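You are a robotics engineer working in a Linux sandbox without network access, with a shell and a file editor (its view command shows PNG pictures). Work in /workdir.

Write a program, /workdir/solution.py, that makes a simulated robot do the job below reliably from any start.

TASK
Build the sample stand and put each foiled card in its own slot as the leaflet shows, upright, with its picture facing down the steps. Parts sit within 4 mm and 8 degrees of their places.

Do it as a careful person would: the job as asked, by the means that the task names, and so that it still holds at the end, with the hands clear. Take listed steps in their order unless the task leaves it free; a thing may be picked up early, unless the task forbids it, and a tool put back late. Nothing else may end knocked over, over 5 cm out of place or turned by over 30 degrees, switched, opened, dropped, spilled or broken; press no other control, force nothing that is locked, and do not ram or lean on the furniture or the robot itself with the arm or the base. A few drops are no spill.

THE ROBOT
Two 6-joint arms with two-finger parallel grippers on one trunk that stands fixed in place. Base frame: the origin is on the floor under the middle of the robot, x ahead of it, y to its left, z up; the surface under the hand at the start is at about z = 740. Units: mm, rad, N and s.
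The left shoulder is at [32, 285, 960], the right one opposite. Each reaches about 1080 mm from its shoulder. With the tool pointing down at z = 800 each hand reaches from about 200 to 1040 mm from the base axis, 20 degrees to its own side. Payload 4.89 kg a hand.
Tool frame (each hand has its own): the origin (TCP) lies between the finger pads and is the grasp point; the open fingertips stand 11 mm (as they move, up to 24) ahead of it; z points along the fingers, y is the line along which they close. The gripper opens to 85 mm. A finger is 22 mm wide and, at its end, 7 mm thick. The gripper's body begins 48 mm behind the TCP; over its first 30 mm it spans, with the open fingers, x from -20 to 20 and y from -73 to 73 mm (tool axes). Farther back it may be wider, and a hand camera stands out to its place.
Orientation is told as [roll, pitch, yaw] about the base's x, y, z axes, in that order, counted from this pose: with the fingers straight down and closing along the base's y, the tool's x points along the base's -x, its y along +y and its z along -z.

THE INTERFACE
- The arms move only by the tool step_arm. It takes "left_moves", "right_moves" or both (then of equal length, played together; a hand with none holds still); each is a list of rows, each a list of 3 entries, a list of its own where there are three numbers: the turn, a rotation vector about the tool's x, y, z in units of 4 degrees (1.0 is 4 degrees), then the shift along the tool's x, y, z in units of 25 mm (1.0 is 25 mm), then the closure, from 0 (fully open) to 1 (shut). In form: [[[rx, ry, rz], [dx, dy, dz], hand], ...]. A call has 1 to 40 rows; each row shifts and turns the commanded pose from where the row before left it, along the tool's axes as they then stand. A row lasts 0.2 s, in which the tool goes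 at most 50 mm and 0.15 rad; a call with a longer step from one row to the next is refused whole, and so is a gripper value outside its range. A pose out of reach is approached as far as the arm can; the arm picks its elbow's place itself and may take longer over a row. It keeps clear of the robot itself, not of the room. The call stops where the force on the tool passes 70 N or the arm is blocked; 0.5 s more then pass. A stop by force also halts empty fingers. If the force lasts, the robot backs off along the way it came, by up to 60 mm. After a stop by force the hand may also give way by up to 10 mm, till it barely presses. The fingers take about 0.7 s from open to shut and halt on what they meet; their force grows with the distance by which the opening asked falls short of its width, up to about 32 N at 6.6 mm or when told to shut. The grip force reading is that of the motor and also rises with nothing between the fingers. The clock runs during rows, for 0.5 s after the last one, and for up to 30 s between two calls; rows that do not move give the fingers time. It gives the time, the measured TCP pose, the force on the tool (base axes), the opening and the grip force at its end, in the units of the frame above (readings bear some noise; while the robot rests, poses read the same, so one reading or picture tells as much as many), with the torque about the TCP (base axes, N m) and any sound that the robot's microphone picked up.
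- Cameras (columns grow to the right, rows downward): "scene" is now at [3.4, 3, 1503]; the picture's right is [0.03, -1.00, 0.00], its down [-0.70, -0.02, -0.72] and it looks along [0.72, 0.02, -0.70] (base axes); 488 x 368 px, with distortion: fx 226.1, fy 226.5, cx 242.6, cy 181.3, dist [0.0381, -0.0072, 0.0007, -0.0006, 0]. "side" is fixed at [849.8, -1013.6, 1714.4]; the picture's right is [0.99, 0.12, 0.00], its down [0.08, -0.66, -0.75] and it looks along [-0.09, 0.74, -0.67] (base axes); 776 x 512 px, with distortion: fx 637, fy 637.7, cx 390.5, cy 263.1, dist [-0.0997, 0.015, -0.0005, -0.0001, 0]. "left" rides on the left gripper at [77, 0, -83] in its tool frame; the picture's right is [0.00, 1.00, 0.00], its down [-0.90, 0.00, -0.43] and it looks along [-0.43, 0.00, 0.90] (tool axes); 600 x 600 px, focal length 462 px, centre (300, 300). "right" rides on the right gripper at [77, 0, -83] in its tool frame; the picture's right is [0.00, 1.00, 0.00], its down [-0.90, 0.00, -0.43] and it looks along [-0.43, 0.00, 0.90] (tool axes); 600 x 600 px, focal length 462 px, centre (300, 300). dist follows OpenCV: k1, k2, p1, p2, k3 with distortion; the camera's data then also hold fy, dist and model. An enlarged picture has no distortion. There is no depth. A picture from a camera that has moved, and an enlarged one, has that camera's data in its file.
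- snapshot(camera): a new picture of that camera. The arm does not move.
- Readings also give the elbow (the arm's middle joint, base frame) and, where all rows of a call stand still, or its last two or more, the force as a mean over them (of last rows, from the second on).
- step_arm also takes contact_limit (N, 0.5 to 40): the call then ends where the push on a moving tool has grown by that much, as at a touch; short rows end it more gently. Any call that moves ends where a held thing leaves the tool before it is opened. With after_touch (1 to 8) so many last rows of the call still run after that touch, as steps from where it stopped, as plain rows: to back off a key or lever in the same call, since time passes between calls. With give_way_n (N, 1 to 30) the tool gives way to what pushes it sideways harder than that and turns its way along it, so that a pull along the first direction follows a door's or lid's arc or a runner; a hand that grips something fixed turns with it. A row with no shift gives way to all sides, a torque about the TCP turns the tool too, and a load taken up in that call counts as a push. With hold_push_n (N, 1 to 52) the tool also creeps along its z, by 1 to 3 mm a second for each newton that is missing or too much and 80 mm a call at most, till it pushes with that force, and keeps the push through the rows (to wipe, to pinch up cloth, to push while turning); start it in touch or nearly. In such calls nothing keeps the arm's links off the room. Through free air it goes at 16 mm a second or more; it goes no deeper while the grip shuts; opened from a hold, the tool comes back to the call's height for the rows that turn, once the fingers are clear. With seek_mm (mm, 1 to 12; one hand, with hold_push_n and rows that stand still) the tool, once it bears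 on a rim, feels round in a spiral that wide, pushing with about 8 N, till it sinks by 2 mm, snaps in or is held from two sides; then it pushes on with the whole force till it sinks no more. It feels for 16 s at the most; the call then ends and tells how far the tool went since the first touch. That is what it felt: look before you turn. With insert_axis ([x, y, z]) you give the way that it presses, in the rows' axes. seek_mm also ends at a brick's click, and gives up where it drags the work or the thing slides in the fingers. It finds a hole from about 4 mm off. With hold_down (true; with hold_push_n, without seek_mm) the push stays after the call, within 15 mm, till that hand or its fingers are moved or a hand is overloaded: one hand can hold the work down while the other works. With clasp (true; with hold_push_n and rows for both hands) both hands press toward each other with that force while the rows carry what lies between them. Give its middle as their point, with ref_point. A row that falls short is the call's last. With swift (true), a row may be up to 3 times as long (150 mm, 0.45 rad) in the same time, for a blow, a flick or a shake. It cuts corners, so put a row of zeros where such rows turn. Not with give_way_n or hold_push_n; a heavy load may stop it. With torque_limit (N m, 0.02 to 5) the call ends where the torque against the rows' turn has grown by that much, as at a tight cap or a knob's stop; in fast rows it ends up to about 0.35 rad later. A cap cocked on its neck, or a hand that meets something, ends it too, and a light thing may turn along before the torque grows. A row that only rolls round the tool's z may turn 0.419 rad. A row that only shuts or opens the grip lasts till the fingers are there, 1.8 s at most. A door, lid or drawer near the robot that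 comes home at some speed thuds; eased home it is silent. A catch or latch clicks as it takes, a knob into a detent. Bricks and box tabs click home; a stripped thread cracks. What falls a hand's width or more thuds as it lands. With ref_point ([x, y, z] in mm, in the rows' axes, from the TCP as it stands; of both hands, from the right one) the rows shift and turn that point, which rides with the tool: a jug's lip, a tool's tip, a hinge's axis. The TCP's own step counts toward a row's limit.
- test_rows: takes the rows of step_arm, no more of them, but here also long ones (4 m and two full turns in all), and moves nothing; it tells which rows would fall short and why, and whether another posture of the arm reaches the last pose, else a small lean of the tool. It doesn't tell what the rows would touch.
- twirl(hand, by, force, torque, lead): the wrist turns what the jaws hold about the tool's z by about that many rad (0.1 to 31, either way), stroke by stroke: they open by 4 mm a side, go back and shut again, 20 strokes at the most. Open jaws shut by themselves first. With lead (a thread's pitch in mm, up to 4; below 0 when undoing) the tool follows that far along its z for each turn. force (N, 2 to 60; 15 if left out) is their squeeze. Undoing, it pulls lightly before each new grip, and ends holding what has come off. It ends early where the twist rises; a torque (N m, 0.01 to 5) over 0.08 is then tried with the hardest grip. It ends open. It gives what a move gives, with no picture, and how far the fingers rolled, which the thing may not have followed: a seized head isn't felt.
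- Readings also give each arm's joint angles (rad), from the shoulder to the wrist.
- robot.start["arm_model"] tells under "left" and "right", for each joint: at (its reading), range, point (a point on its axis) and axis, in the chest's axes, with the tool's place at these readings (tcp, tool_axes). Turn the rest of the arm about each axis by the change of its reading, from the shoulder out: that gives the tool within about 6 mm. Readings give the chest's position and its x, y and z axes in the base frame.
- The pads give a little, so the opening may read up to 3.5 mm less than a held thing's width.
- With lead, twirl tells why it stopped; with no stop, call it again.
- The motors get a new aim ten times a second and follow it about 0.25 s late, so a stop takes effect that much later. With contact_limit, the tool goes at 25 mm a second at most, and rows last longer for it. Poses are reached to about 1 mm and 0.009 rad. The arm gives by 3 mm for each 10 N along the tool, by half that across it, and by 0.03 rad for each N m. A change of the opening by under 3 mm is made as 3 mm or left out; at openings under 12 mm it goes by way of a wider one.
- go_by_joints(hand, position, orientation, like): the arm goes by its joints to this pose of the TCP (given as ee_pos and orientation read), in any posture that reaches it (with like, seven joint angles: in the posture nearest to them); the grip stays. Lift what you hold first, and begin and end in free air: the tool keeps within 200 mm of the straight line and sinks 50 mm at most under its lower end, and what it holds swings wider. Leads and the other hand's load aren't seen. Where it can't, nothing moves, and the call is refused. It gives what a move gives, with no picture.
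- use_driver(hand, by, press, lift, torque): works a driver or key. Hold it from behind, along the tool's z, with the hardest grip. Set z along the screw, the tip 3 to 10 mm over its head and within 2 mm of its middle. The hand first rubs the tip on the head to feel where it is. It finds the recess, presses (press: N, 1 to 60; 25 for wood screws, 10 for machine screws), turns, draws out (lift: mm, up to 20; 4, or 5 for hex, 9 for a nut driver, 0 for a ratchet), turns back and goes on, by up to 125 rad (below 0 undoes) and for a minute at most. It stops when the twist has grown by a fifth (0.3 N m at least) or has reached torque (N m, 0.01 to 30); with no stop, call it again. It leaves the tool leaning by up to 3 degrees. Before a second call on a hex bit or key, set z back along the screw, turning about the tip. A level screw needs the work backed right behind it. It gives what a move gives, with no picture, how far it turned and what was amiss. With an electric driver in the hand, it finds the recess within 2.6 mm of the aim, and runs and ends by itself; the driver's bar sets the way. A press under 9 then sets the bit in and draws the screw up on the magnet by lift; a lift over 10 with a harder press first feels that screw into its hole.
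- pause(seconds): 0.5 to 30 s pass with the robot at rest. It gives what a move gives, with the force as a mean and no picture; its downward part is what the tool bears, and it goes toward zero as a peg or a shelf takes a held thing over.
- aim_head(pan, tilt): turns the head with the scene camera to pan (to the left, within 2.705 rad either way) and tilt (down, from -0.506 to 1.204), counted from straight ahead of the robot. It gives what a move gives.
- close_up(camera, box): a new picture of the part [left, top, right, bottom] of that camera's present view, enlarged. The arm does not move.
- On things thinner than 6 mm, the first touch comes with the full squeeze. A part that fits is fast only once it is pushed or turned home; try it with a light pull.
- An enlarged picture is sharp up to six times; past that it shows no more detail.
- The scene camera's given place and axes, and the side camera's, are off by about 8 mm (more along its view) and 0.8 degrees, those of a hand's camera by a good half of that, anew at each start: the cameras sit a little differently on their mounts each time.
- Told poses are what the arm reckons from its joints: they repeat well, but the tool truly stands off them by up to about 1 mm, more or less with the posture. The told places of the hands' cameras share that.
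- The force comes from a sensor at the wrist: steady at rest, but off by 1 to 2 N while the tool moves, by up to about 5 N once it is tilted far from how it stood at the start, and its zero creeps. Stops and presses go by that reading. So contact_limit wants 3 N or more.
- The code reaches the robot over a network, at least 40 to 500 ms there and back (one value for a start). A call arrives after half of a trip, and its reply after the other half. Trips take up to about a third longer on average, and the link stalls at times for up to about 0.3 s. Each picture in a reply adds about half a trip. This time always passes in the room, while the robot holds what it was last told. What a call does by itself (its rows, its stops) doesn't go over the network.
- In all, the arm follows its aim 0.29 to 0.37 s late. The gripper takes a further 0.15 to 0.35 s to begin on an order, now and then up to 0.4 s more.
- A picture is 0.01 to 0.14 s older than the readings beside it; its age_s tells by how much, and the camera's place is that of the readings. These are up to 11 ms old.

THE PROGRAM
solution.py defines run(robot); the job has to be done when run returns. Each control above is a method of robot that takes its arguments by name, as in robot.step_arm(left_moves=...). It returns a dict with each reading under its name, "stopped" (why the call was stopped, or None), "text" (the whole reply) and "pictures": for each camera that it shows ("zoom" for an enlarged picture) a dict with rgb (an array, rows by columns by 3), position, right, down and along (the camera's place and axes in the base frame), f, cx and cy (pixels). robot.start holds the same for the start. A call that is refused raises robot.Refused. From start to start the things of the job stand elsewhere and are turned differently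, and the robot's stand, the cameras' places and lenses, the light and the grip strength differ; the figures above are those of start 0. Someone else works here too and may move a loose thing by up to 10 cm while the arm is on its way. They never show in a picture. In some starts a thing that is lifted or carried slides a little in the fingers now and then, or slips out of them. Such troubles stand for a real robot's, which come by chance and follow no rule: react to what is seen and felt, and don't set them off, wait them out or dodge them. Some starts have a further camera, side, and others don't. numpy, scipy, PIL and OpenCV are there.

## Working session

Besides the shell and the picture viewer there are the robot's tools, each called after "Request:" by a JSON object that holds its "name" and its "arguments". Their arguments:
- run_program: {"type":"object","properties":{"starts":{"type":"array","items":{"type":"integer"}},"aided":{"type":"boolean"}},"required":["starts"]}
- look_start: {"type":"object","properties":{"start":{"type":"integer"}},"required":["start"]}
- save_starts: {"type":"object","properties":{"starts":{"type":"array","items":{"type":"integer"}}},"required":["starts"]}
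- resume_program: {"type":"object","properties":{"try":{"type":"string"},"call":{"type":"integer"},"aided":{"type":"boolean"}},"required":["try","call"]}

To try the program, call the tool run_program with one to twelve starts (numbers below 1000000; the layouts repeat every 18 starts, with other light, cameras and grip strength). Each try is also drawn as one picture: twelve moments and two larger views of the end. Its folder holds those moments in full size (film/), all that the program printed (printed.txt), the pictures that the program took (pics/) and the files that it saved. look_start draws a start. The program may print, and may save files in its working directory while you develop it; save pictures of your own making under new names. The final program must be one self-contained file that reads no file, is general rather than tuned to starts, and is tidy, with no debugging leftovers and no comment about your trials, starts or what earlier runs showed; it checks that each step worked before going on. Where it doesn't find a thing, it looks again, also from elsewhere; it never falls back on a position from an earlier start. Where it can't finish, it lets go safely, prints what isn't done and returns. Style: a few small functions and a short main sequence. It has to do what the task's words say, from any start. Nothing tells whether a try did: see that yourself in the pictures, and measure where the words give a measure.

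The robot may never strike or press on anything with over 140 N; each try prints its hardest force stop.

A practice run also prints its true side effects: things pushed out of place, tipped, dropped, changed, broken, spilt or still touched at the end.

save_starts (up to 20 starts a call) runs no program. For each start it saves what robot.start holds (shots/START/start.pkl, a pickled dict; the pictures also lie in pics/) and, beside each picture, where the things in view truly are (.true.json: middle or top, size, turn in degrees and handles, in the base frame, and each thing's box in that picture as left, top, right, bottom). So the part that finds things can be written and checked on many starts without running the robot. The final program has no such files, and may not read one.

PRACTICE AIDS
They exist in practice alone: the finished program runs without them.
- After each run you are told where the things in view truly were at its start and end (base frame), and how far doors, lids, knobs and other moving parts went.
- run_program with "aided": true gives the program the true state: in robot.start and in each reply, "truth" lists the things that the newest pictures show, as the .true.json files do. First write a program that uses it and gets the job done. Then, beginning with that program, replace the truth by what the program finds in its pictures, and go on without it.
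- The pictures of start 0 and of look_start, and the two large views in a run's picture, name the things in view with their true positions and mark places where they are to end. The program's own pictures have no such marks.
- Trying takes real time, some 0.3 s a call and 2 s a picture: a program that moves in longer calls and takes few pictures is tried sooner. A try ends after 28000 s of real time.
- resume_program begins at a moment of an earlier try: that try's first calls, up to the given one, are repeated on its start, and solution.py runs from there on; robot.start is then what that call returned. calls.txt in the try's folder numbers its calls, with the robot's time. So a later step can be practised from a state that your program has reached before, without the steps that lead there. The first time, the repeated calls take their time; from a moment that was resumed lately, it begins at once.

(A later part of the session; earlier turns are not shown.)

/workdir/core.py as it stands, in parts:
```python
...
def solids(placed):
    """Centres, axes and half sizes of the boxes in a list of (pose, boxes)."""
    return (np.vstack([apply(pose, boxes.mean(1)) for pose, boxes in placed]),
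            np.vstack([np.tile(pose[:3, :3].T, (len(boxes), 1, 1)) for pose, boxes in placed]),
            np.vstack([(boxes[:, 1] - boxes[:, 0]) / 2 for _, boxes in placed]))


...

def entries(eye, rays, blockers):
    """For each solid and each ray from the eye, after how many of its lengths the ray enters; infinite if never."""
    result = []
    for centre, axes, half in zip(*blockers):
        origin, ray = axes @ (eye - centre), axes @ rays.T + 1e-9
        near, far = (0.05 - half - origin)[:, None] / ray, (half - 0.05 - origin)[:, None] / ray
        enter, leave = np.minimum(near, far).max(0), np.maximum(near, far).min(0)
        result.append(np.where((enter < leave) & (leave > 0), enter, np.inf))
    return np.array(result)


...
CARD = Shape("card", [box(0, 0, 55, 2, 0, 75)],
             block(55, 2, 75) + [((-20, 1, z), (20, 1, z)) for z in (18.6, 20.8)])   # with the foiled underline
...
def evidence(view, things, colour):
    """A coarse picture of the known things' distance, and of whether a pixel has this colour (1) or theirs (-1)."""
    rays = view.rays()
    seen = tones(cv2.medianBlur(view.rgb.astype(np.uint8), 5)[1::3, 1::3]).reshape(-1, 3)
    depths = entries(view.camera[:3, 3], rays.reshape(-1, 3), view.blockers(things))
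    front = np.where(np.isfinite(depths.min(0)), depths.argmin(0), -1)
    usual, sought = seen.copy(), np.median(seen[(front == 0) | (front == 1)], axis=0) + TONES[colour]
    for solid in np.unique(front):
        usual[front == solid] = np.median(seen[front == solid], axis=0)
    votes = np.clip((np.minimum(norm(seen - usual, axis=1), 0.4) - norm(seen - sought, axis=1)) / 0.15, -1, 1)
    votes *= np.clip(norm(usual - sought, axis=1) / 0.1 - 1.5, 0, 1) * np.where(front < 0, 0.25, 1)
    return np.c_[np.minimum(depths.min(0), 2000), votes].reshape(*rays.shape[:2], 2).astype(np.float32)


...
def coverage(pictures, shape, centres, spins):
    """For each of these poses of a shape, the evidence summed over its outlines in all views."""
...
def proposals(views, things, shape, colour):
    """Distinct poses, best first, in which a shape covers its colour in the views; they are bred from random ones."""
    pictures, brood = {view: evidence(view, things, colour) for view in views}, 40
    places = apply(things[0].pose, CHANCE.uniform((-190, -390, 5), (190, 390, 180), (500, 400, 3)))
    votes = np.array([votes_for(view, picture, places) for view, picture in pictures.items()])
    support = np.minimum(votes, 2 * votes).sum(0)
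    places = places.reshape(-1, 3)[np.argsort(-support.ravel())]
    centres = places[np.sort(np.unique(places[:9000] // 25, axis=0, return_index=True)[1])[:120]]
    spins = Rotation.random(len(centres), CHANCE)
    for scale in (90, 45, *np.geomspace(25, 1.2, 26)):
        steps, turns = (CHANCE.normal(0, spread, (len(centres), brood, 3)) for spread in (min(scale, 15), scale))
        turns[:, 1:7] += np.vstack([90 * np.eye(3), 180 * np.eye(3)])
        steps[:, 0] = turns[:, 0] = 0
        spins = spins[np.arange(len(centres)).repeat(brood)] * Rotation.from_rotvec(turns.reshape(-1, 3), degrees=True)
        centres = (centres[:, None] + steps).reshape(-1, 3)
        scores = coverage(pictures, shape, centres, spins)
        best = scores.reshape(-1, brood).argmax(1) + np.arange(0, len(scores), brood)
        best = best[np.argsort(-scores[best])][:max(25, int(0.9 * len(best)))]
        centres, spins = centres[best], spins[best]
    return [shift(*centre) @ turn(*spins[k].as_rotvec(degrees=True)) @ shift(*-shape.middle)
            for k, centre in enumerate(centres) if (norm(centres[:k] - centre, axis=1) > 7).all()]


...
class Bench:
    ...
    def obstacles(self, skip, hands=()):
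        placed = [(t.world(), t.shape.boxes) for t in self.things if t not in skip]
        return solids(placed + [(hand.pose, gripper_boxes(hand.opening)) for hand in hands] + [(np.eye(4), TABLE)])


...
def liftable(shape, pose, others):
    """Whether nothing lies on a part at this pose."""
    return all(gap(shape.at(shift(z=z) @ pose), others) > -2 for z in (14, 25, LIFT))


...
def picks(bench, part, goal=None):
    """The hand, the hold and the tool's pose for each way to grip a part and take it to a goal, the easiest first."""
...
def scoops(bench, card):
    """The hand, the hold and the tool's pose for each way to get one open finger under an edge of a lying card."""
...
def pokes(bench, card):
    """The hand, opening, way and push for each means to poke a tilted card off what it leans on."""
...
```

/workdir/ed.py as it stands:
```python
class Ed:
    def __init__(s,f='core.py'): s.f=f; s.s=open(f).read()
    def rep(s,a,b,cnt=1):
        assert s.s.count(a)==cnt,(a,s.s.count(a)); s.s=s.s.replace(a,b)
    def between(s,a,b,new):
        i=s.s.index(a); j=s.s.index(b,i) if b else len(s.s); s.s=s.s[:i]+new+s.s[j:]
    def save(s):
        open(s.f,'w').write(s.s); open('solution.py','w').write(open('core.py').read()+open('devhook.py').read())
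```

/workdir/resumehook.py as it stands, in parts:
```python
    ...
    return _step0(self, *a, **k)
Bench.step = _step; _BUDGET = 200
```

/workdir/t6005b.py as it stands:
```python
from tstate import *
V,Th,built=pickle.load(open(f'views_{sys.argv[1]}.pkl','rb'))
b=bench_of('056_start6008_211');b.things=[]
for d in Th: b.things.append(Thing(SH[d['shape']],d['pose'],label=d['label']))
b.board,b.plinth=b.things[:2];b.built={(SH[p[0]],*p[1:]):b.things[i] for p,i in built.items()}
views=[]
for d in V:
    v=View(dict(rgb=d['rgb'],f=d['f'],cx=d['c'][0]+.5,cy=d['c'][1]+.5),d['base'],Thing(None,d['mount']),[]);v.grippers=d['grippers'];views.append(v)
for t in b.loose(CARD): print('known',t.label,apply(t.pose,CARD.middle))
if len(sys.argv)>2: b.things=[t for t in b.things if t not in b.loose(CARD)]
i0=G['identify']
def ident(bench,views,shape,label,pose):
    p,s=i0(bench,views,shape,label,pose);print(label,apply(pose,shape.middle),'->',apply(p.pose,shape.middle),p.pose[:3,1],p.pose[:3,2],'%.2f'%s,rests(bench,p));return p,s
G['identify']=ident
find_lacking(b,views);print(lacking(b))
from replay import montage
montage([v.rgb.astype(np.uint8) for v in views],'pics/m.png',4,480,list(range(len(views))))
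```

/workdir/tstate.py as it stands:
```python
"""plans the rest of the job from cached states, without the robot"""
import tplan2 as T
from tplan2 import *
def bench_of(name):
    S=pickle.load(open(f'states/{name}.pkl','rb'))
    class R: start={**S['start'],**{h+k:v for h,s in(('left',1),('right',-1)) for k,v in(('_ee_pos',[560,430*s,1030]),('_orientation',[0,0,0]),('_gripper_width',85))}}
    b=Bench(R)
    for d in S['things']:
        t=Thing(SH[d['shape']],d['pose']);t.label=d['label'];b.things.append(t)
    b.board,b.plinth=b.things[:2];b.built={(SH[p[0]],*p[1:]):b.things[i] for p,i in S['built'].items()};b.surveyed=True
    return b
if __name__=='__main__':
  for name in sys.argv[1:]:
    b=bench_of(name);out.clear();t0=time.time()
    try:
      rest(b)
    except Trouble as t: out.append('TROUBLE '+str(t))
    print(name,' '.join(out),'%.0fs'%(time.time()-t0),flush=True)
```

View /workdir/pics/m6006.png

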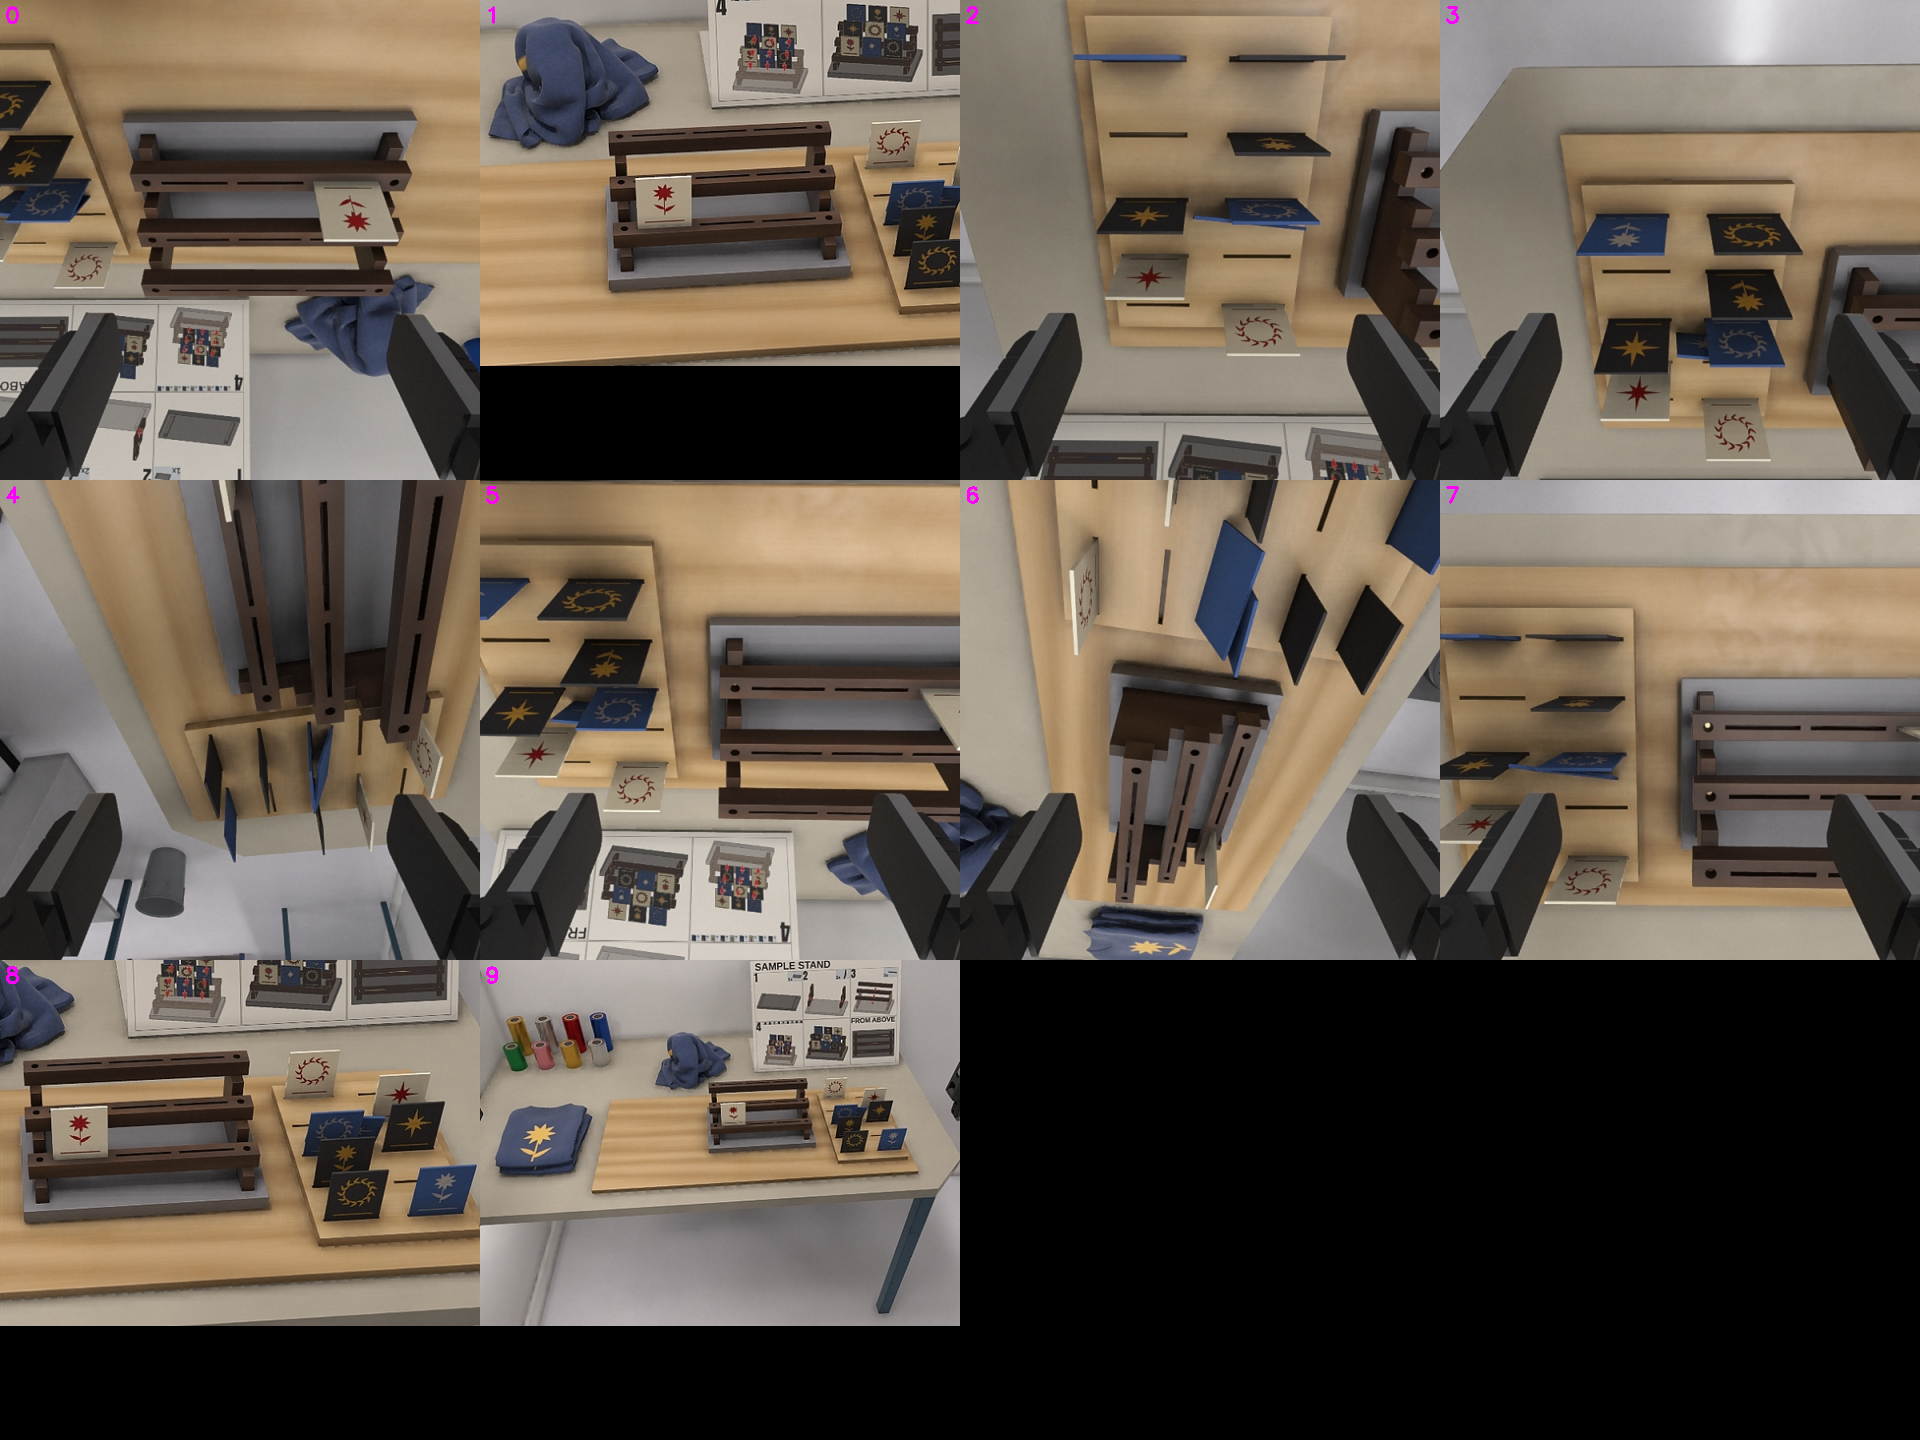

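View /workdir/pics/m6003.png

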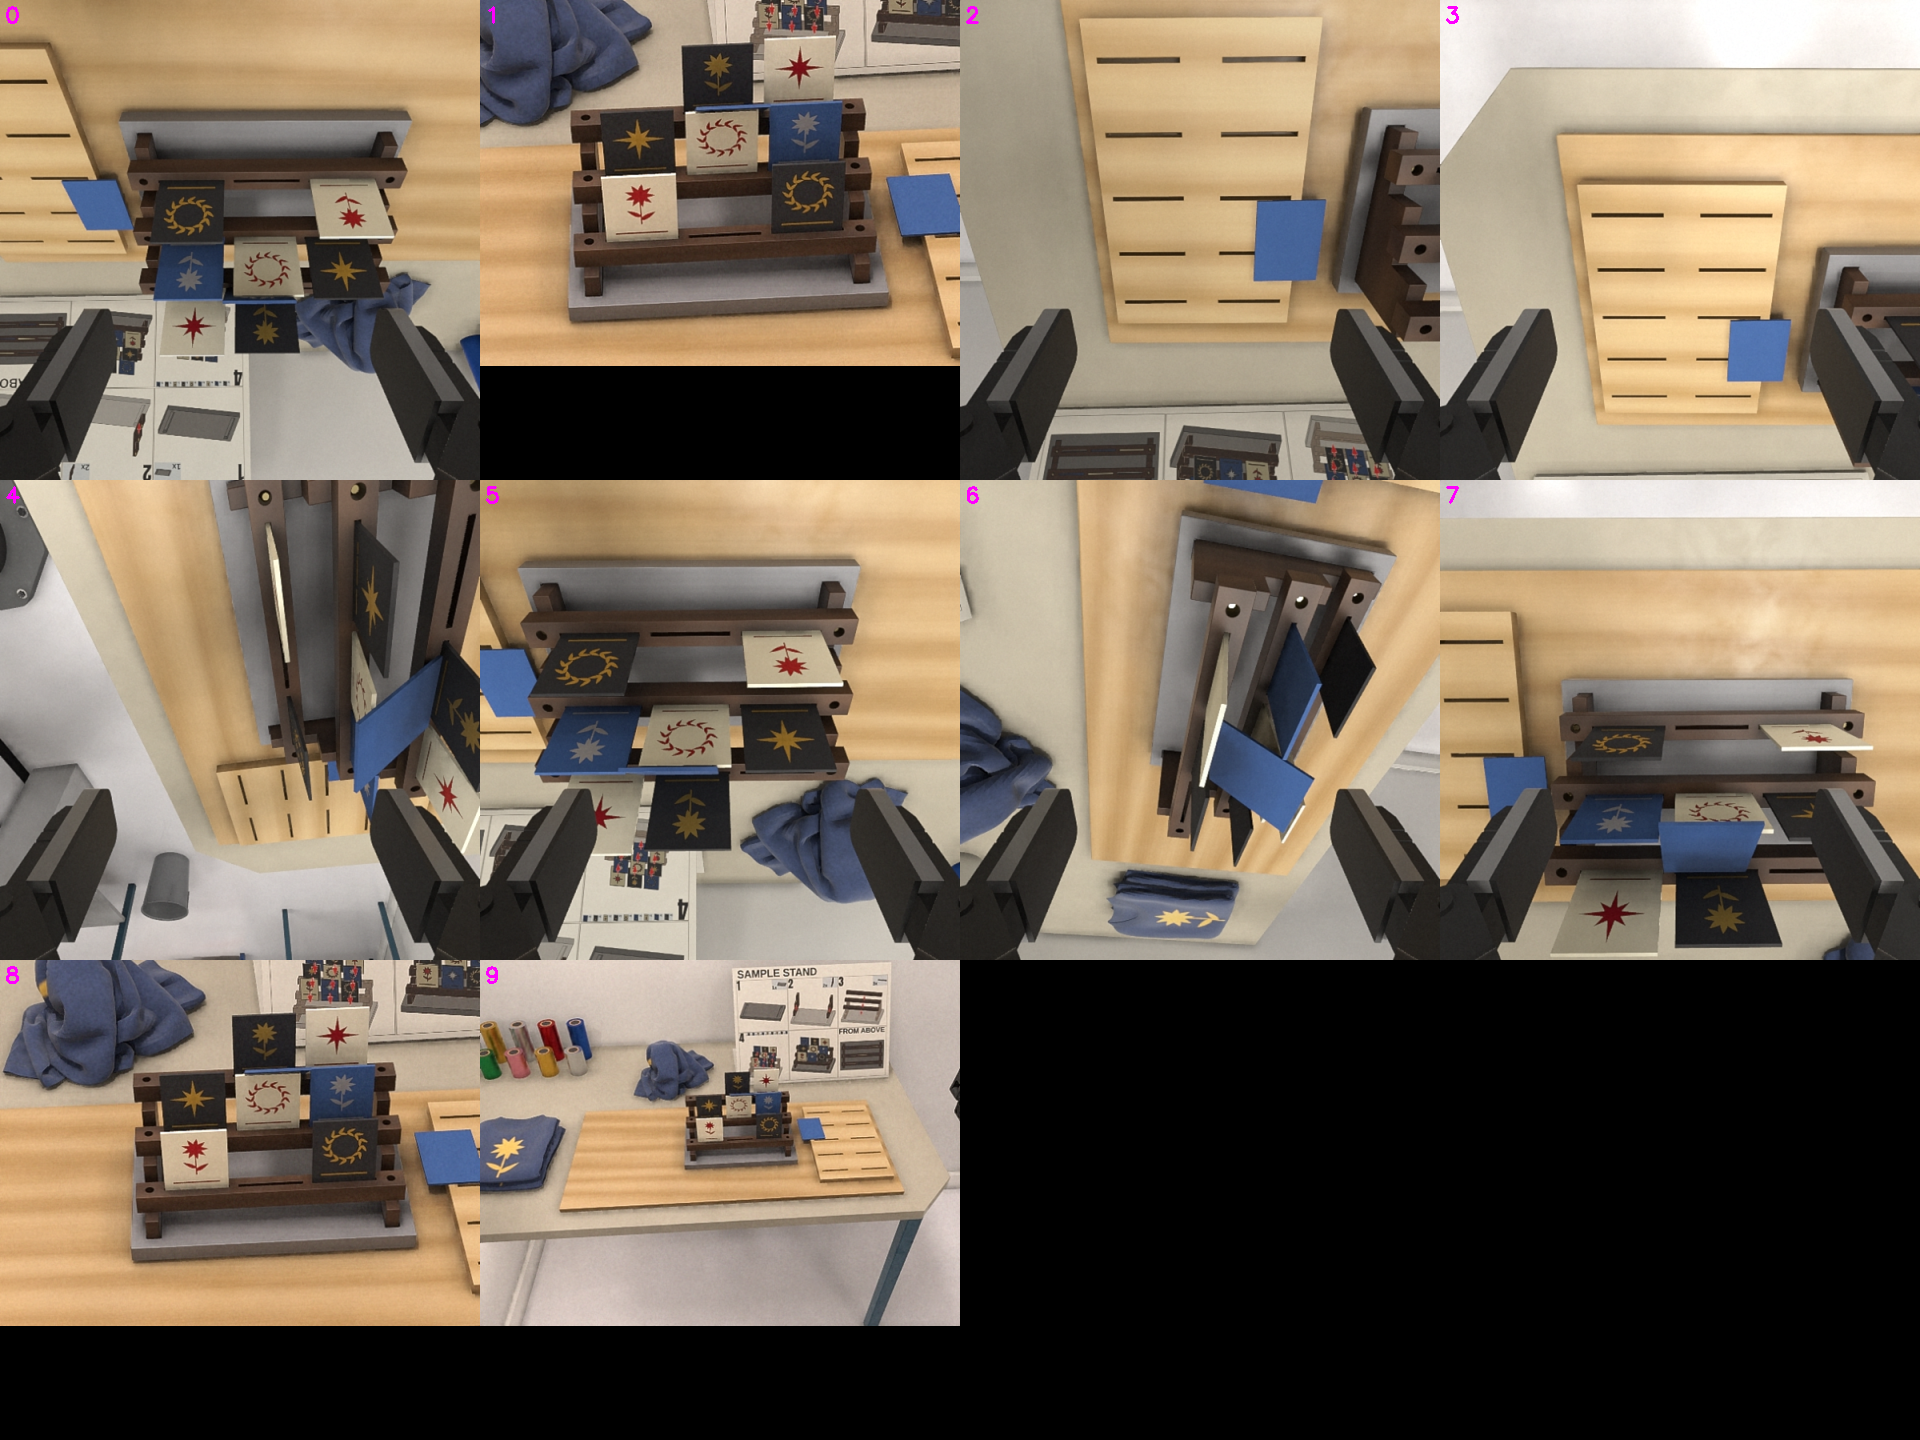

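```bash
cd /workdir && python3 - <<'E'
from ed import Ed
e=Ed()
e.rep('''def entries(eye, rays, blockers):''','''def distances(points, others):
    """How far each point is from the nearest of the solids."""
    return np.min([norm(np.maximum(abs((points - centre) @ axes.T) - half, 0), axis=1)
                   for centre, axes, half in zip(*others)], axis=0)


def entries(eye, rays, blockers):''')
e.rep('''    pictures, brood = {view: evidence(view, things, colour) for view in views}, 40
''','''    pictures, brood = {view: evidence(view, things, colour) for view in views}, 40
    known = solids([(t.pose, t.shape.boxes) for t in things])
''')
e.rep('''        scores = coverage(pictures, shape, centres, spins)
''','''        afloat = np.maximum(distances(centres, known) - shape.size[2] / 2 - 10, 0)
        scores = coverage(pictures, shape, centres, spins) - afloat / 100
''')
e.save()
E
sed -i 's/^find_lacking(b,views)/c0=G["coverage"];last=[0]\ndef cov(*a):\n    last[0]=c0(*a);return last[0]\nG["coverage"]=cov\nfind_lacking(b,views);print("score",last[0].max())/' t6005b.py
python3 t6005b.py 056_start6006 | grep -v known | cut -c1-170; python3 t6005b.py 056_start6003 | cut -c1-170; ls *.py | tr '\n' ' '; cat dl.py | head -50
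```

```text
('blue', 'star') [952.28  22.07 885.45] -> [941.66  21.32 889.52] [ 0.82 -0.16 -0.55] [ 0.14 -0.87  0.47] 0.42 False
('blue', 'star') [933.2   19.29 897.91] -> [930.57  19.57 894.95] [ 0.91 -0.   -0.41] [ 0.16 -0.92  0.37] 0.41 True
('blue', 'star') [958.93  18.59 881.13] -> [936.99  18.18 892.7 ] [ 0.93 -0.22 -0.3 ] [-0.08 -0.9   0.42] 0.38 False
('blue', 'star') [941.56  18.56 897.32] -> [944.88  18.74 895.76] [ 0.85 -0.18 -0.5 ] [-0.04 -0.96  0.28] 0.34 False
('blue', 'star') [956.79  16.82 884.05] -> [934.22  18.89 895.68] [ 0.97 -0.15 -0.21] [-0.06 -0.92  0.38] 0.38 False
('blue', 'star') [924.02  19.39 904.22] -> [925.88  19.28 898.35] [ 0.81  0.04 -0.59] [ 0.28 -0.91  0.32] 0.36 False
('blue', 'star') [943.32  19.23 896.86] -> [938.98  18.93 897.85] [ 0.82 -0.14 -0.55] [ 0.01 -0.97  0.26] 0.30 False
('blue', 'star') [950.96  13.79 889.34] -> [941.81  19.28 890.81] [ 0.89 -0.25 -0.39] [-0.03 -0.87  0.48] 0.40 False
('blue', 'star') [956.4   16.89 885.06] -> [942.34  19.26 889.28] [ 0.99 -0.13 -0.02] [-0.11 -0.88  0.46] 0.38 False
('blue', 'star') [951.4   22.54 884.77] -> [938.13  19.22 892.35] [ 0.89 -0.24 -0.38] [-0.03 -0.87  0.49] 0.37 False
('blue', 'star') [931.28  20.59 899.1 ] -> [931.35  19.76 894.64] [ 0.9  -0.02 -0.43] [ 0.15 -0.92  0.37] 0.40 True
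('blue', 'star') [951.54  19.42 892.87] -> [942.42  19.55 894.91] [ 0.9  -0.21 -0.38] [-0.06 -0.92  0.38] 0.37 False
('blue', 'star') [938.22  21.32 903.25] -> [944.41  11.4  899.42] [ 0.88 -0.18 -0.43] [-0.27 -0.95 -0.17] 0.32 False
score 0.37800873531437157
[(<Shape object at 0x7f966d692d70>, ('blue', 'star'))]
known ('blue', 'star') [ 841.25 -216.94  766.06]
('blue', 'wreath') [896.78  62.64 889.31] -> [896.81  61.95 889.07] [ 0.96 -0.12 -0.24] [ 0.01 -0.88  0.47] 0.29 False
('blue', 'wreath') [902.86  63.77 885.54] -> [890.98  60.3  892.3 ] [ 0.91 -0.2  -0.36] [-0.02 -0.89  0.45] 0.24 False
('blue', 'wreath') [893.3   65.85 897.3 ] -> [895.08  64.02 891.08] [ 0.93 -0.18 -0.31] [-0.01  0.85 -0.52] 0.23 False
('blue', 'wreath') [885.59  62.55 901.5 ] -> [891.79  63.31 891.76] [ 0.91 -0.2  -0.36] [ 0.02 -0.84  0.54] 0.27 False
('blue', 'wreath') [906.13  72.48 881.96] -> [890.58  63.2  892.17] [ 0.84 -0.26 -0.47] [ 0.03 -0.85  0.53] 0.30 False
('blue', 'wreath') [901.66  62.84 886.28] -> [881.63  54.69 882.88] [ 0.87 -0.19 -0.46] [-0.   -0.93  0.38] 0.29 True
('blue', 'wreath') [893.36  65.17 897.52] -> [897.22  64.18 891.18] [-0.95  0.13  0.27] [-0.04  0.84 -0.54] 0.24 False
('blue', 'wreath') [993.77 136.31 790.9 ] -> [1000.7   138.5   780.74] [ 0.9  -0.08 -0.43] [-0.04 -0.99  0.1 ] 0.40 False
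('blue', 'wreath') [1003.29  125.27  788.02] -> [1005.79  122.23  778.82] [ 0.85  0.15 -0.5 ] [-0.28  0.94 -0.21] 0.30 False
('blue', 'wreath') [902.69  63.02 885.9 ] -> [879.8   54.77 884.6 ] [ 0.88 -0.18 -0.44] [ 0.02 -0.91  0.41] 0.29 True
('blue', 'wreath') [888.93  64.27 899.41] -> [892.87  62.49 891.1 ] [ 0.94 -0.18 -0.3 ] [ 0.02 -0.83  0.56] 0.29 False
('blue', 'wreath') [999.48 132.98 784.27] -> [1005.5   135.81  777.87] [ 0.82  0.48 -0.31] [-0.42  0.88  0.23] 0.40 False
score 0.4318751665934531
[(<Shape object at 0x7f9ff618ed70>, ('blue', 'wreath'))]
brief.py core.py core_v1.py core_v10.py core_v11.py core_v12.py core_v13.py core_v2.py core_v3.py core_v4.py core_v5.py core_v6_mid.py core_v7.py core_v8.py core_v9.py devhook.py dl.py drg.py dropsum.py e1.py e2.py e3.py e4.py e5.py e6.py e7.py e8.py ed.py exp_drag.py exp_drag2.py exp_drop.py exp_hand.py exp_push.py exp_slide.py exp_snap.py exp_sweep.py exp_tip.py exp_two.py extract.py geo.py geo2.py geo3.py hb.py kin.py lib0.py mkdrops.py mkfaces.py mkstate.py mont.py offline1.py replay.py resumehook.py rolls.py show.py slips.py sol_008.py solution.py summ.py t1.py t2.py t3.py t4.py t5.py t6.py t6000.py t6000b.py t6005.py t6005b.py t7.py tagain.py tcal.py tdbg.py tdrop.py tev.py tface.py tface2.py th1.py th2.py th3.py th4.py th5.py thand.py thand2.py tins.py tlist.py topts.py tplan.py tplan2.py track.py trail.py tshare.py tslide.py tslip.py tstate.py tstray.py tsurv.py tsurv2.py ttone.py tund.py twin.py """loader for the drop cases"""
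import pickle,glob,numpy as np,cv2,sys
from replay import module,overlay,montage
def core(): return module(open('core.py').read())
def case(G,name):
    d=pickle.load(open(f'drops/{name}.pkl','rb'))
    sh={s.name:s for s in (G[k] for k in('BOARD','PLINTH','CHEEK','RAIL','CARD'))}
    class R: start={'arm_model':d['arm'],'chest position':d['chest'],**{h+k:v for h,s in(('left',1),('right',-1)) for k,v in(('_ee_pos',[560,430*s,1030]),('_orientation',[0,0,0]),('_gripper_width',85))}}
    b=G['Bench'](R)
    for n,p,l,pl in d['things']:
        t=G['Thing'](sh[n],p);t.label=l;b.things.append(t)
        for q in pl:b.built[(sh[q[0]],*q[1:])]=t
    b.board,b.plinth=b.things[:2];b.surveyed=True
    V=[]
    for v in d['views']:
        w=G['View'](v,v['camera'],G['Thing'](None,np.eye(4)),[]);w.grippers=v['grippers'];V.append(w)
    d['shape']=sh[d['shape']];d['place']=(d['shape'],*d['place'][1:])
    return b,V,d
NAMES=sorted(f[6:-4] for f in glob.glob('drops/*.pkl'))
```

```bash
cd /workdir && sed -i 's/np.where(front < 0, 0.25, 1)/np.where(front < 0, 0.08, 1)/' core.py && python3 t6005b.py 056_start6006 | grep -v known | cut -c1-170; python3 t6005b.py 056_start6003 | cut -c1-170; cat tdrop.py; cat tsurv2.py | head -40
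```

```text
('blue', 'star') [ 860.08 -313.1   790.08] -> [ 861.19 -312.7   790.23] [-0.92  0.1  -0.38] [-0.11 -0.99  0.  ] 0.94 True
score 0.4622235469989797
[]
known ('blue', 'star') [ 841.25 -216.94  766.06]
('blue', 'wreath') [826.34 -50.78 885.67] -> [825.43 -51.61 884.92] [-0.63 -0.01 -0.78] [-0.78 -0.02  0.63] 0.73 True
('blue', 'wreath') [824.17 -59.2  886.68] -> [827.32 -55.78 883.19] [-0.61  0.01 -0.79] [-0.74 -0.35  0.57] 0.28 True
('blue', 'wreath') [838.   -54.2  873.95] -> [825.54 -51.62 884.85] [-0.63 -0.01 -0.78] [-0.78 -0.01  0.63] 0.73 True
('blue', 'wreath') [837.05 -45.81 841.21] -> [844.52 -38.7  832.55] [ 0.95  0.29 -0.13] [ 0.19 -0.16  0.97] 0.25 True
('blue', 'wreath') [895.77  62.89 890.13] -> [896.93  62.04 889.41] [ 0.96 -0.12 -0.25] [ 0.02 -0.88  0.47] 0.28 False
('blue', 'wreath') [889.5   70.25 897.75] -> [887.05  60.74 894.51] [ 0.83 -0.25 -0.49] [ 0.   -0.89  0.46] 0.26 True
('blue', 'wreath') [826.31 -51.3  885.46] -> [825.37 -51.6  884.97] [-0.63 -0.01 -0.78] [-0.78 -0.02  0.63] 0.73 True
('blue', 'wreath') [886.6   66.33 900.8 ] -> [884.88  65.72 894.96] [ 0.76 -0.28 -0.59] [-0.09 -0.94  0.34] 0.26 False
('blue', 'wreath') [883.09  76.45 903.07] -> [884.91  76.39 905.34] [-0.9   0.13  0.41] [0.2  0.97 0.13] 0.21 False
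('blue', 'wreath') [826.46 -50.34 885.36] -> [825.5  -51.62 884.87] [-0.63 -0.01 -0.78] [-0.78 -0.01  0.63] 0.73 True
('blue', 'wreath') [884.51  67.4  902.28] -> [890.52  69.77 895.52] [-0.91  0.17  0.39] [ 0.05  0.95 -0.3 ] 0.19 False
('blue', 'wreath') [893.32  65.16 898.08] -> [890.84  62.64 891.87] [ 0.9  -0.22 -0.38] [ 0.04 -0.82  0.57] 0.28 False
('blue', 'wreath') [900.22  62.93 891.49] -> [897.01  58.97 892.76] [ 0.96 -0.16 -0.21] [-0.17 -0.99 -0.03] 0.21 False
('blue', 'wreath') [881.94  75.31 899.26] -> [879.68  72.68 901.01] [-0.94  0.1   0.32] [ 0.14 -0.74  0.66] 0.16 True
score 0.5195779376096118
[]
import sys,glob,os
from replay import *
for d in sorted(glob.glob('runs/*')):
    if not os.path.exists(d+'/log.pkl') or d.split('/')[1]<sys.argv[1]: continue
    log=pickle.load(open(d+'/log.pkl','rb'));last={}
    for i,(n,k,r) in enumerate(log):
        if n!='step_arm':continue
        h='left' if 'left_moves' in k else 'right';rows=k[h+'_moves']
        if rows[-1][2]==1 and last.get(h,(0,))[0]!=1: last[h]=(1,i,r['t'],np.array(r[h+'_ee_pos']),r[h+'_gripper_width'])
        if rows[-1][2]!=1: last[h]=(0,)
        if r['stopped'] and 'left the tool' in r['stopped']:
            _,j,t,p,w=last[h]
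            print(d[5:],'#%d (+%d) w %.1f dt %.1f moved'%(i,i-j,w,r['t']-t),np.round(np.array(r[h+'_ee_pos'])-p),len(rows),r['stopped'][:90],'THUD' if 'thud' in r['text'] else '')
import sys,io,contextlib,re,time
from replay import *
cv2.setNumThreads(1)
for run in sys.argv[1:]:
    G=module(open('core.py').read());rb=Replay(load(run));L=[];idf=G['identify']
    def ident(*a):
        o=idf(*a);L.append('%s%02.0f'%(a[2].name[0:1],100*o[1]));return o
    G['identify']=ident;b=G['Bench'](rb);t0=time.time()
    try:G['survey'](b)
    except End:print('END')
    except G['Trouble'] as t:print('TROUBLE',t)
    ref=[]
    for l in open(glob.glob(f'runs/{run}*/printed.txt')[0]):
        m=re.match(r'SURVEY (cheek|rail|card) (.*?) \[(.*?)\] \[(.*?)\]',l)
        if m: ref.append((m[1],m[2],np.array(m[3].split(),float),np.array(m[4].split(),float)))
    out=[]
    for t in b.things[2:]:
        r=min([q for q in ref if q[0]==t.shape.name and q[1]==str(t.label)],key=lambda q:np.linalg.norm(q[2]-t.pose[:3,3]));e=np.linalg.norm(r[2]-t.pose[:3,3])
        if t.shape.name!='card' or e>1: out.append('%s %.1f%s'%(t.shape.name[:2],e,'' if G['level'](b,t) else ' TILT %s %s'%(G['spin_of'](np.linalg.inv(G['upright'](b,t.pose))@t.pose).round(),r[3])))
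    print(run,'%.0fs'%(time.time()-t0),' '.join(L),'|',' '.join(out),'LACK' if G['lacking'](b) else '',flush=True)
```

```bash
cd /workdir && cp core.py core_try.py && python3 - <<'E'
from ed import Ed
e=Ed()
e.between('def distances(points, others):','def entries(eye','')
e.rep('''    known = solids([(t.pose, t.shape.boxes) for t in things])
''','')
e.rep('''        afloat = np.maximum(distances(centres, known) - shape.size[2] / 2 - 10, 0)
        scores = coverage(pictures, shape, centres, spins) - afloat / 100
''','''        scores = coverage(pictures, shape, centres, spins)
''')
e.save()
E
cat >> t6005b.py <<'E'
c=b.things[-1];print(c.label,'picks',len(list(itertools.islice(picks(b,c),5))),'scoops',len(list(itertools.islice(scoops(b,c),5))),'pokes',len(list(itertools.islice(pokes(b,c),5))),'liftable',liftable(CARD,c.pose,b.obstacles([c])))
for w in itertools.islice(picks(b,c),3): print(w[0],w[1].name,H(w[2]),w[3][:3,2])
E
(python3 t6005b.py 056_start6006 | grep -v known | cut -c1-170 > a.txt &  python3 t6005b.py 056_start6003 | cut -c1-170 > b.txt; wait; cat a.txt b.txt)
```

```text
('blue', 'star') [ 860.19 -316.74  788.13] -> [ 862.39 -319.61  785.66] [-0.92  0.11 -0.37] [-0.37 -0.56  0.74] 0.42 False
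('blue', 'star') [ 861.29 -322.84  783.71] -> [ 863.39 -322.87  780.63] [ 0.93 -0.08  0.37] [-0.37  0.04  0.93] 0.73 False
('blue', 'star') [1123.29   11.9   787.86] -> [1121.36    6.72  782.46] [ 0.75  0.31 -0.58] [0.49 0.32 0.81] 0.37 False
('blue', 'star') [1101.35   14.5   807.18] -> [1108.03   13.31  797.14] [ 0.86 -0.03 -0.51] [-0.   -1.    0.05] 0.34 False
('blue', 'star') [1131.88   15.34  776.61] -> [1131.1    14.88  775.79] [ 0.73  0.22 -0.65] [-0.11  0.97  0.21] 0.37 False
('blue', 'star') [1114.39    9.04  797.44] -> [1105.17    9.8   801.16] [ 0.86  0.08 -0.51] [0.08 0.96 0.28] 0.27 False
('blue', 'star') [ 858.62 -319.52  789.73] -> [ 862.53 -322.89  781.01] [-0.93  0.05 -0.37] [-0.37  0.03  0.93] 0.73 False
('blue', 'star') [1170.57   10.84  758.34] -> [1150.96    7.99  765.06] [ 0.78  0.24 -0.58] [0.47 0.38 0.8 ] 0.43 False
('blue', 'star') [1127.51   13.91  791.5 ] -> [1121.01    6.89  805.39] [ 0.9   0.29 -0.32] [-0.04  0.79  0.61] 0.34 False
('blue', 'star') [1107.37   13.59  804.8 ] -> [1096.33    6.11  812.92] [ 0.81 -0.11 -0.58] [0.32 0.91 0.27] 0.32 False
('blue', 'star') [1110.05    6.76  805.18] -> [1100.59    3.83  808.82] [ 0.79  0.22 -0.57] [0.01 0.93 0.38] 0.26 False
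('blue', 'star') [1108.39   15.4   790.93] -> [1103.41   12.85  795.23] [ 0.92 -0.09 -0.38] [0.11 0.99 0.04] 0.32 False
('blue', 'star') [ 859.87 -313.26  792.57] -> [ 861.18 -312.7   790.23] [-0.92  0.1  -0.38] [-0.11 -0.99  0.  ] 0.94 True
score 0.537137265783003
[]
('blue', 'star') picks 4 scoops 0 pokes 5 liftable True
62.80666666666667 right (18,0,68 d-1.0,0.0,-0.0) [ 0.38 -0.04 -0.93]
65.30666666666667 right (18,0,68 d-1.0,0.0,0.1) [ 0.36 -0.17 -0.92]
92.80666666666667 right (18,0,68 d-1.0,0.0,-0.0) [ 0.38 -0.04 -0.93]
known ('blue', 'star') [ 841.25 -216.94  766.06]
('blue', 'wreath') [824.95 -52.03 885.93] -> [825.53 -51.63 884.85] [-0.63 -0.01 -0.78] [-0.78 -0.01  0.63] 0.73 True
('blue', 'wreath') [1050.79  102.06  806.72] -> [1042.58  106.82  800.39] [-0.74 -0.28  0.61] [-0.38  0.92 -0.04] 0.23 False
('blue', 'wreath') [1039.07   97.52  813.66] -> [1039.57  105.12  802.29] [ 0.81  0.19 -0.56] [ 0.31 -0.94  0.12] 0.25 False
('blue', 'wreath') [1056.98  104.71  813.41] -> [1054.32  114.46  817.55] [ 0.76  0.16 -0.63] [-0.32  0.93 -0.16] 0.31 False
('blue', 'wreath') [1041.18   91.8   821.76] -> [1041.94   95.87  818.84] [-0.84 -0.2   0.51] [-0.11  0.97  0.2 ] 0.21 False
('blue', 'wreath') [1039.42   82.86  818.52] -> [1033.4    85.14  819.7 ] [ 0.82  0.28 -0.5 ] [ 0.13 -0.94 -0.33] 0.23 False
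('blue', 'wreath') [825.82 -50.41 885.69] -> [825.51 -51.62 884.87] [-0.63 -0.01 -0.78] [-0.78 -0.01  0.63] 0.73 True
('blue', 'wreath') [837.98 -55.24 870.09] -> [834.37 -61.47 877.74] [-0.65 -0.01 -0.76] [ 0.01 -1.    0.01] 0.46 True
('blue', 'wreath') [1050.31  101.84  806.44] -> [1044.43  109.84  800.68] [ 0.81  0.25 -0.53] [ 0.31 -0.95  0.03] 0.17 False
('blue', 'wreath') [1041.99   97.05  803.95] -> [1043.68  107.19  798.55] [-0.82 -0.26  0.5 ] [ 0.38 -0.91  0.15] 0.20 False
('blue', 'wreath') [1045.86   93.24  818.33] -> [1042.52   94.69  817.58] [ 0.79  0.33 -0.52] [ 0.2  -0.94 -0.29] 0.20 False
('blue', 'wreath') [1038.48   95.27  811.78] -> [1035.8    95.59  808.11] [ 0.8   0.35 -0.48] [-0.46  0.88 -0.13] 0.19 False
('blue', 'wreath') [825.87 -50.8  885.57] -> [825.36 -51.6  884.97] [-0.63 -0.01 -0.78] [-0.78 -0.02  0.63] 0.73 True
('blue', 'wreath') [832.59 -53.21 879.21] -> [825.56 -51.63 884.85] [-0.63 -0.01 -0.78] [-0.78 -0.01  0.63] 0.73 True
('blue', 'wreath') [1048.07  100.83  808.04] -> [1044.48  106.3   799.31] [ 0.75  0.43 -0.51] [-0.48  0.87  0.03] 0.23 False
('blue', 'wreath') [1038.74   82.78  819.17] -> [1035.52   87.09  820.7 ] [-0.91 -0.22  0.35] [-0.09  0.94  0.34] 0.20 False
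('blue', 'wreath') [1058.72   99.49  808.21] -> [1046.32   99.04  815.65] [-0.74 -0.4   0.54] [ 0.25 -0.91 -0.33] 0.18 False
score 0.5111855606362931
[]
('blue', 'wreath') picks 0 scoops 0 pokes 5 liftable True
```

```bash
cd /workdir && cp core_try.py core.py && cp core.py core_v14.py && awk 'length>120' core.py; python3 mkstate.py 056_start6008:233 && (python3 tsurv2.py 056_start6000 056_start6001 056_start6002 056_start6003 056_start6004 056_start6005 056_start6006 056_start6007 056_start6008 056_start6009 056_start6010 056_start6011 > surv.txt 2>&1 &) ; sed -i 's/_BUDGET = 200/_BUDGET = 48/' solution.py
```

```text
        path = [ahead @ shift(along - 11, 0, fingertip(30)) @ turn(z=yaw) @ DOWN for along in (rear - 4, norm(way) - half)]
233 t 550.4 built 4 held []
```

Request:
{"name": "resume_program", "arguments": {"try": "056_start6008", "call": 231}}

```text
start 6008: the program ran to its end; ended at 671 s after 48 calls; force stops 0; side effects: sample rail1 is still touched; picture: runs/058_start6008/film.png
truly, at the start (base frame, mm): stepped cheek middle [770.0, 305.0, 798.0], turned -90.0 degrees; stepped cheek middle [936.0, 305.0, 798.0], turned -90.0 degrees; card rail middle [853.0, 240.0, 761.0], turned 0.0 degrees; flower sample middle [803.0, -333.0, 789.0], turned -90.0 degrees; star sample middle [903.0, -247.0, 789.0], turned -90.0 degrees; wreath sample middle [753.0, -247.0, 789.0], turned -90.0 degrees; card rail middle [1007.0, -91.0, 761.0], turned 106.0 degrees; star sample middle [853.0, -333.0, 789.0], turned -90.0 degrees; wreath sample middle [953.0, -247.0, 789.0], turned -90.0 degrees; flower sample middle [753.0, -333.0, 789.0], turned -90.0 degrees; card rail middle [748.0, 81.0, 761.0], turned 93.0 degrees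; wreath sample middle [853.0, -247.0, 789.0], turned -90.0 degrees; flower sample middle [803.0, -247.0, 789.0], turned -90.0 degrees; star sample middle [903.0, -333.0, 789.0], turned -90.0 degrees; folded blue t-shirt middle [874.0, 475.0, 771.0], turned -89.0 degrees; stand plinth middle [863.0, -45.0, 761.0], turned -90.0 degrees
truly, at the end (base frame, mm): stepped cheek middle [863.0, -150.0, 806.0], turned -90.0 degrees; stepped cheek middle [864.0, 59.0, 806.0], turned -90.0 degrees; card rail middle [863.0, -45.0, 825.0], turned -90.0 degrees; flower sample middle [803.0, -333.0, 789.0], turned -90.0 degrees; star sample middle [903.0, -247.0, 789.0], turned -90.0 degrees; wreath sample middle [753.0, -247.0, 789.0], turned -90.0 degrees; card rail middle [826.0, 189.0, 796.0], turned 0.0 degrees; star sample middle [853.0, -333.0, 789.0], turned -90.0 degrees; wreath sample middle [953.0, -247.0, 789.0], turned -90.0 degrees; flower sample middle [753.0, -333.0, 789.0], turned -90.0 degrees; card rail middle [819.0, -46.0, 799.0], turned 90.0 degrees; wreath sample middle [853.0, -247.0, 789.0], turned -90.0 degrees; flower sample middle [803.0, -247.0, 789.0], turned -90.0 degrees; star sample middle [903.0, -333.0, 789.0], turned -90.0 degrees; stand plinth middle [863.0, -45.0, 761.0], turned -90.0 degrees; work board middle [853.0, -25.0, 752.0], turned -90.0 degrees
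ag)
    ~~~~~~^^^^^^^^^^^^^^^^^^^^^^^^^^^^^^^^^^^^^^^^^^^^^^^^^^^^^^^^^^^^^^^^^^^^^^^^^^^^^^^^^^^^^^^^^^^^^^
  File "solution.py", line 791, in travel
    bench.move(hand, *path)
    ~~~~~~~~~~^^^^^^^^^^^^^
  File "solution.py", line 700, in move
    stopped = self.step(hand, hand.rows(poses, stride) + hand.rest(1))
  File "solution.py", line 1729, in _step
    if len(_cur[0].log) > _BUDGET: raise _Budget
                                   ^^^^^^^^^^^^^
<run_path>._Budget




                                                                                                                                                                                                                                                                                                                                                                                                                                                                                                                                                                                                                                                                                                                                                                                                                                                                                                                                                                                                                                                                                                                                                                                                                                                                                                                                                                                                                                                                                                                                                                                                                                                                                                                                                                                                                                                                                                                                                                                               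                                                                                 
cpu 18.3 calls 49
```

```bash
cd /workdir; grep "PLAN\|grip\|Setback\|search.*\*" runs/058_start6008/printed.txt | cut -c1-180; cat surv.txt; cat exp_sweep.py
```

```text
PLAN rail None [1007.82  -91.64  751.58] right tool z [ 0.29  0.22 -0.93] x [ 0.31 -0.94 -0.12] tips [-60.   0.   4.] dir [ 0.13  0.   -0.99] spare 6
   #32 grip 0 -> 21.1  42.9 N  F [-0.1, 0.5, 2.1]
   #36 search(2 views) rail* 0.46 d=-0.08 -0.00 -5.89 0.00 -2.91 -0.00
   #36 search(2 views) rail* 0.71 d=-0.54 -0.20 -4.75 7.53 -2.70 0.63
   #41 grip 29 -> 29.3  0.1 N  F [0.1, 1.4, 0.4]
PLAN rail None [833.05 194.43 751.27] right tool z [ 0.61 -0.   -0.79] x [-0.79  0.   -0.61] tips [0. 0. 9.] dir [ 0.61  0.   -0.79] spare 44
   #47 grip 0 -> 20.0  42.6 N  F [0.5, 1.0, 0.3]
056_start6000 32s r94 r74 r97 c95 c42 c48 c97 | ra 0.0 ra 0.0 TILT [82. -0.  0.] [ 8.2180e+01 -1.5000e-01  1.7722e+02] ra 0.0 ch 0.0 ch 0.0 
056_start6001 31s r39 r80 r79 r92 c77 c81 | ra 0.0 ra 0.0 ra 0.0 ch 0.0 ch 0.0 
056_start6002 71s r84 r89 r50 r36 r33 r38 r24 r28 c84 c91 r54 r58 r34 r53 r30 r23 r31 r36 r23 r32 r32 r22 | ra 0.0 ra 0.0 ch 0.0 ch 0.0 LACK
056_start6003 32s r87 r91 r98 c85 c80 | ra 0.0 ra 0.0 ra 0.0 ch 0.0 ch 0.0 
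056_start6004 69s r30 r87 r73 r21 r36 r73 r24 r73 r36 c22 c17 c20 c21 c21 c26 c37 c22 c21 c22 c20 c20 r73 r73 r82 c94 c96 | ra 0.0 ra 0.0 ra 13.5 TILT [-85.  -0.  -0.] [-1.0000e-02  1.0000e-01 -1.7988e+02] ch 0.0 ch 0.0 
056_start6005 46s r79 r76 r75 c90 c87 | ra 0.0 ra 11.8 TILT [82. -0.  0.] [0.0000e+00 9.0000e-02 1.7994e+02] ra 0.0 ch 0.0 ch 0.0 
056_start6006 59s r84 r87 r93 c86 c62 c87 | ra 0.0 ra 0.0 ra 0.0 ch 0.0 ch 5.9 
056_start6007 54s r87 r88 r92 c93 c97 | ra 0.0 ra 0.0 ra 0.0 ch 0.0 ch 0.0 
056_start6008 51s r86 r97 r73 c94 c94 | ra 0.0 ra 0.0 ra 0.0 ch 0.0 ch 0.0 
056_start6009 64s r91 r41 r34 r89 r93 c86 c88 | ra 0.0 ra 0.0 ra 0.0 ch 0.0 ch 0.0 

# ---- deliberate drops (practice only)
_DROP = {}
_insert = insert
def insert(bench, hand, part, place):
    if not _DROP:
        s = bench.robot.start; rng = np.random.default_rng(int(abs(s['left_ee_pos'][0] * 13 + s['right_ee_pos'][1] * 7)))
        pool = [p for p in PLACES if p[0] in _KINDS]
        _DROP.update(rng=rng, places=[pool[i] for i in rng.choice(len(pool), _COUNT, replace=False)])
    if place not in _DROP['places']: return _insert(bench, hand, part, place)
    _DROP['places'].remove(place); rng = _DROP['rng']
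    def above(height): return shift(z=DEPTH[part.shape] + height) @ seat(bench, place) @ inv(part.pose)
    back, sag = above(0)[:2, 0], SAG[part.shape]
    goal = hand.drawn_in(shift(*40 * back / norm(back)) @ above(40 + sag / 2), 5)
    load = gripper(hand.opening) + [(part.pose, part.shape.boxes)]
    rows = hand.rows(route(hand, hand.pose, goal, load, bench.obstacles([part], [bench.other(hand)]), sag), 40)
    k = int(rng.integers(4, max(6, min(len(rows) - 1, 13))))
    hand.closure = 1 - max(hand.opening + 6, 13) / 85
    rows = (rows + [[[0, 0, 0], [0, 0, 0], 1]] * 3)[:k + 3]
    for r in rows[k:]: r[2] = hand.closure
    bench.step(hand, rows)
    print('DROP', describe(place), 'row', k, 'at', part.world()[:3, 3] - bench.board.pose[:3, 3], 'call', len(_cur[0].log) - 1)
    bench.grip(hand, 0)
    raise Trouble('practice drop')
_KINDS, _COUNT = (CARD,), 1
class _Budget(Exception): pass
_step0 = Bench.step
def _step(self, *a, **k):
    if len(_cur[0].log) > 850: raise _Budget
    return _step0(self, *a, **k)
Bench.step = _step
```

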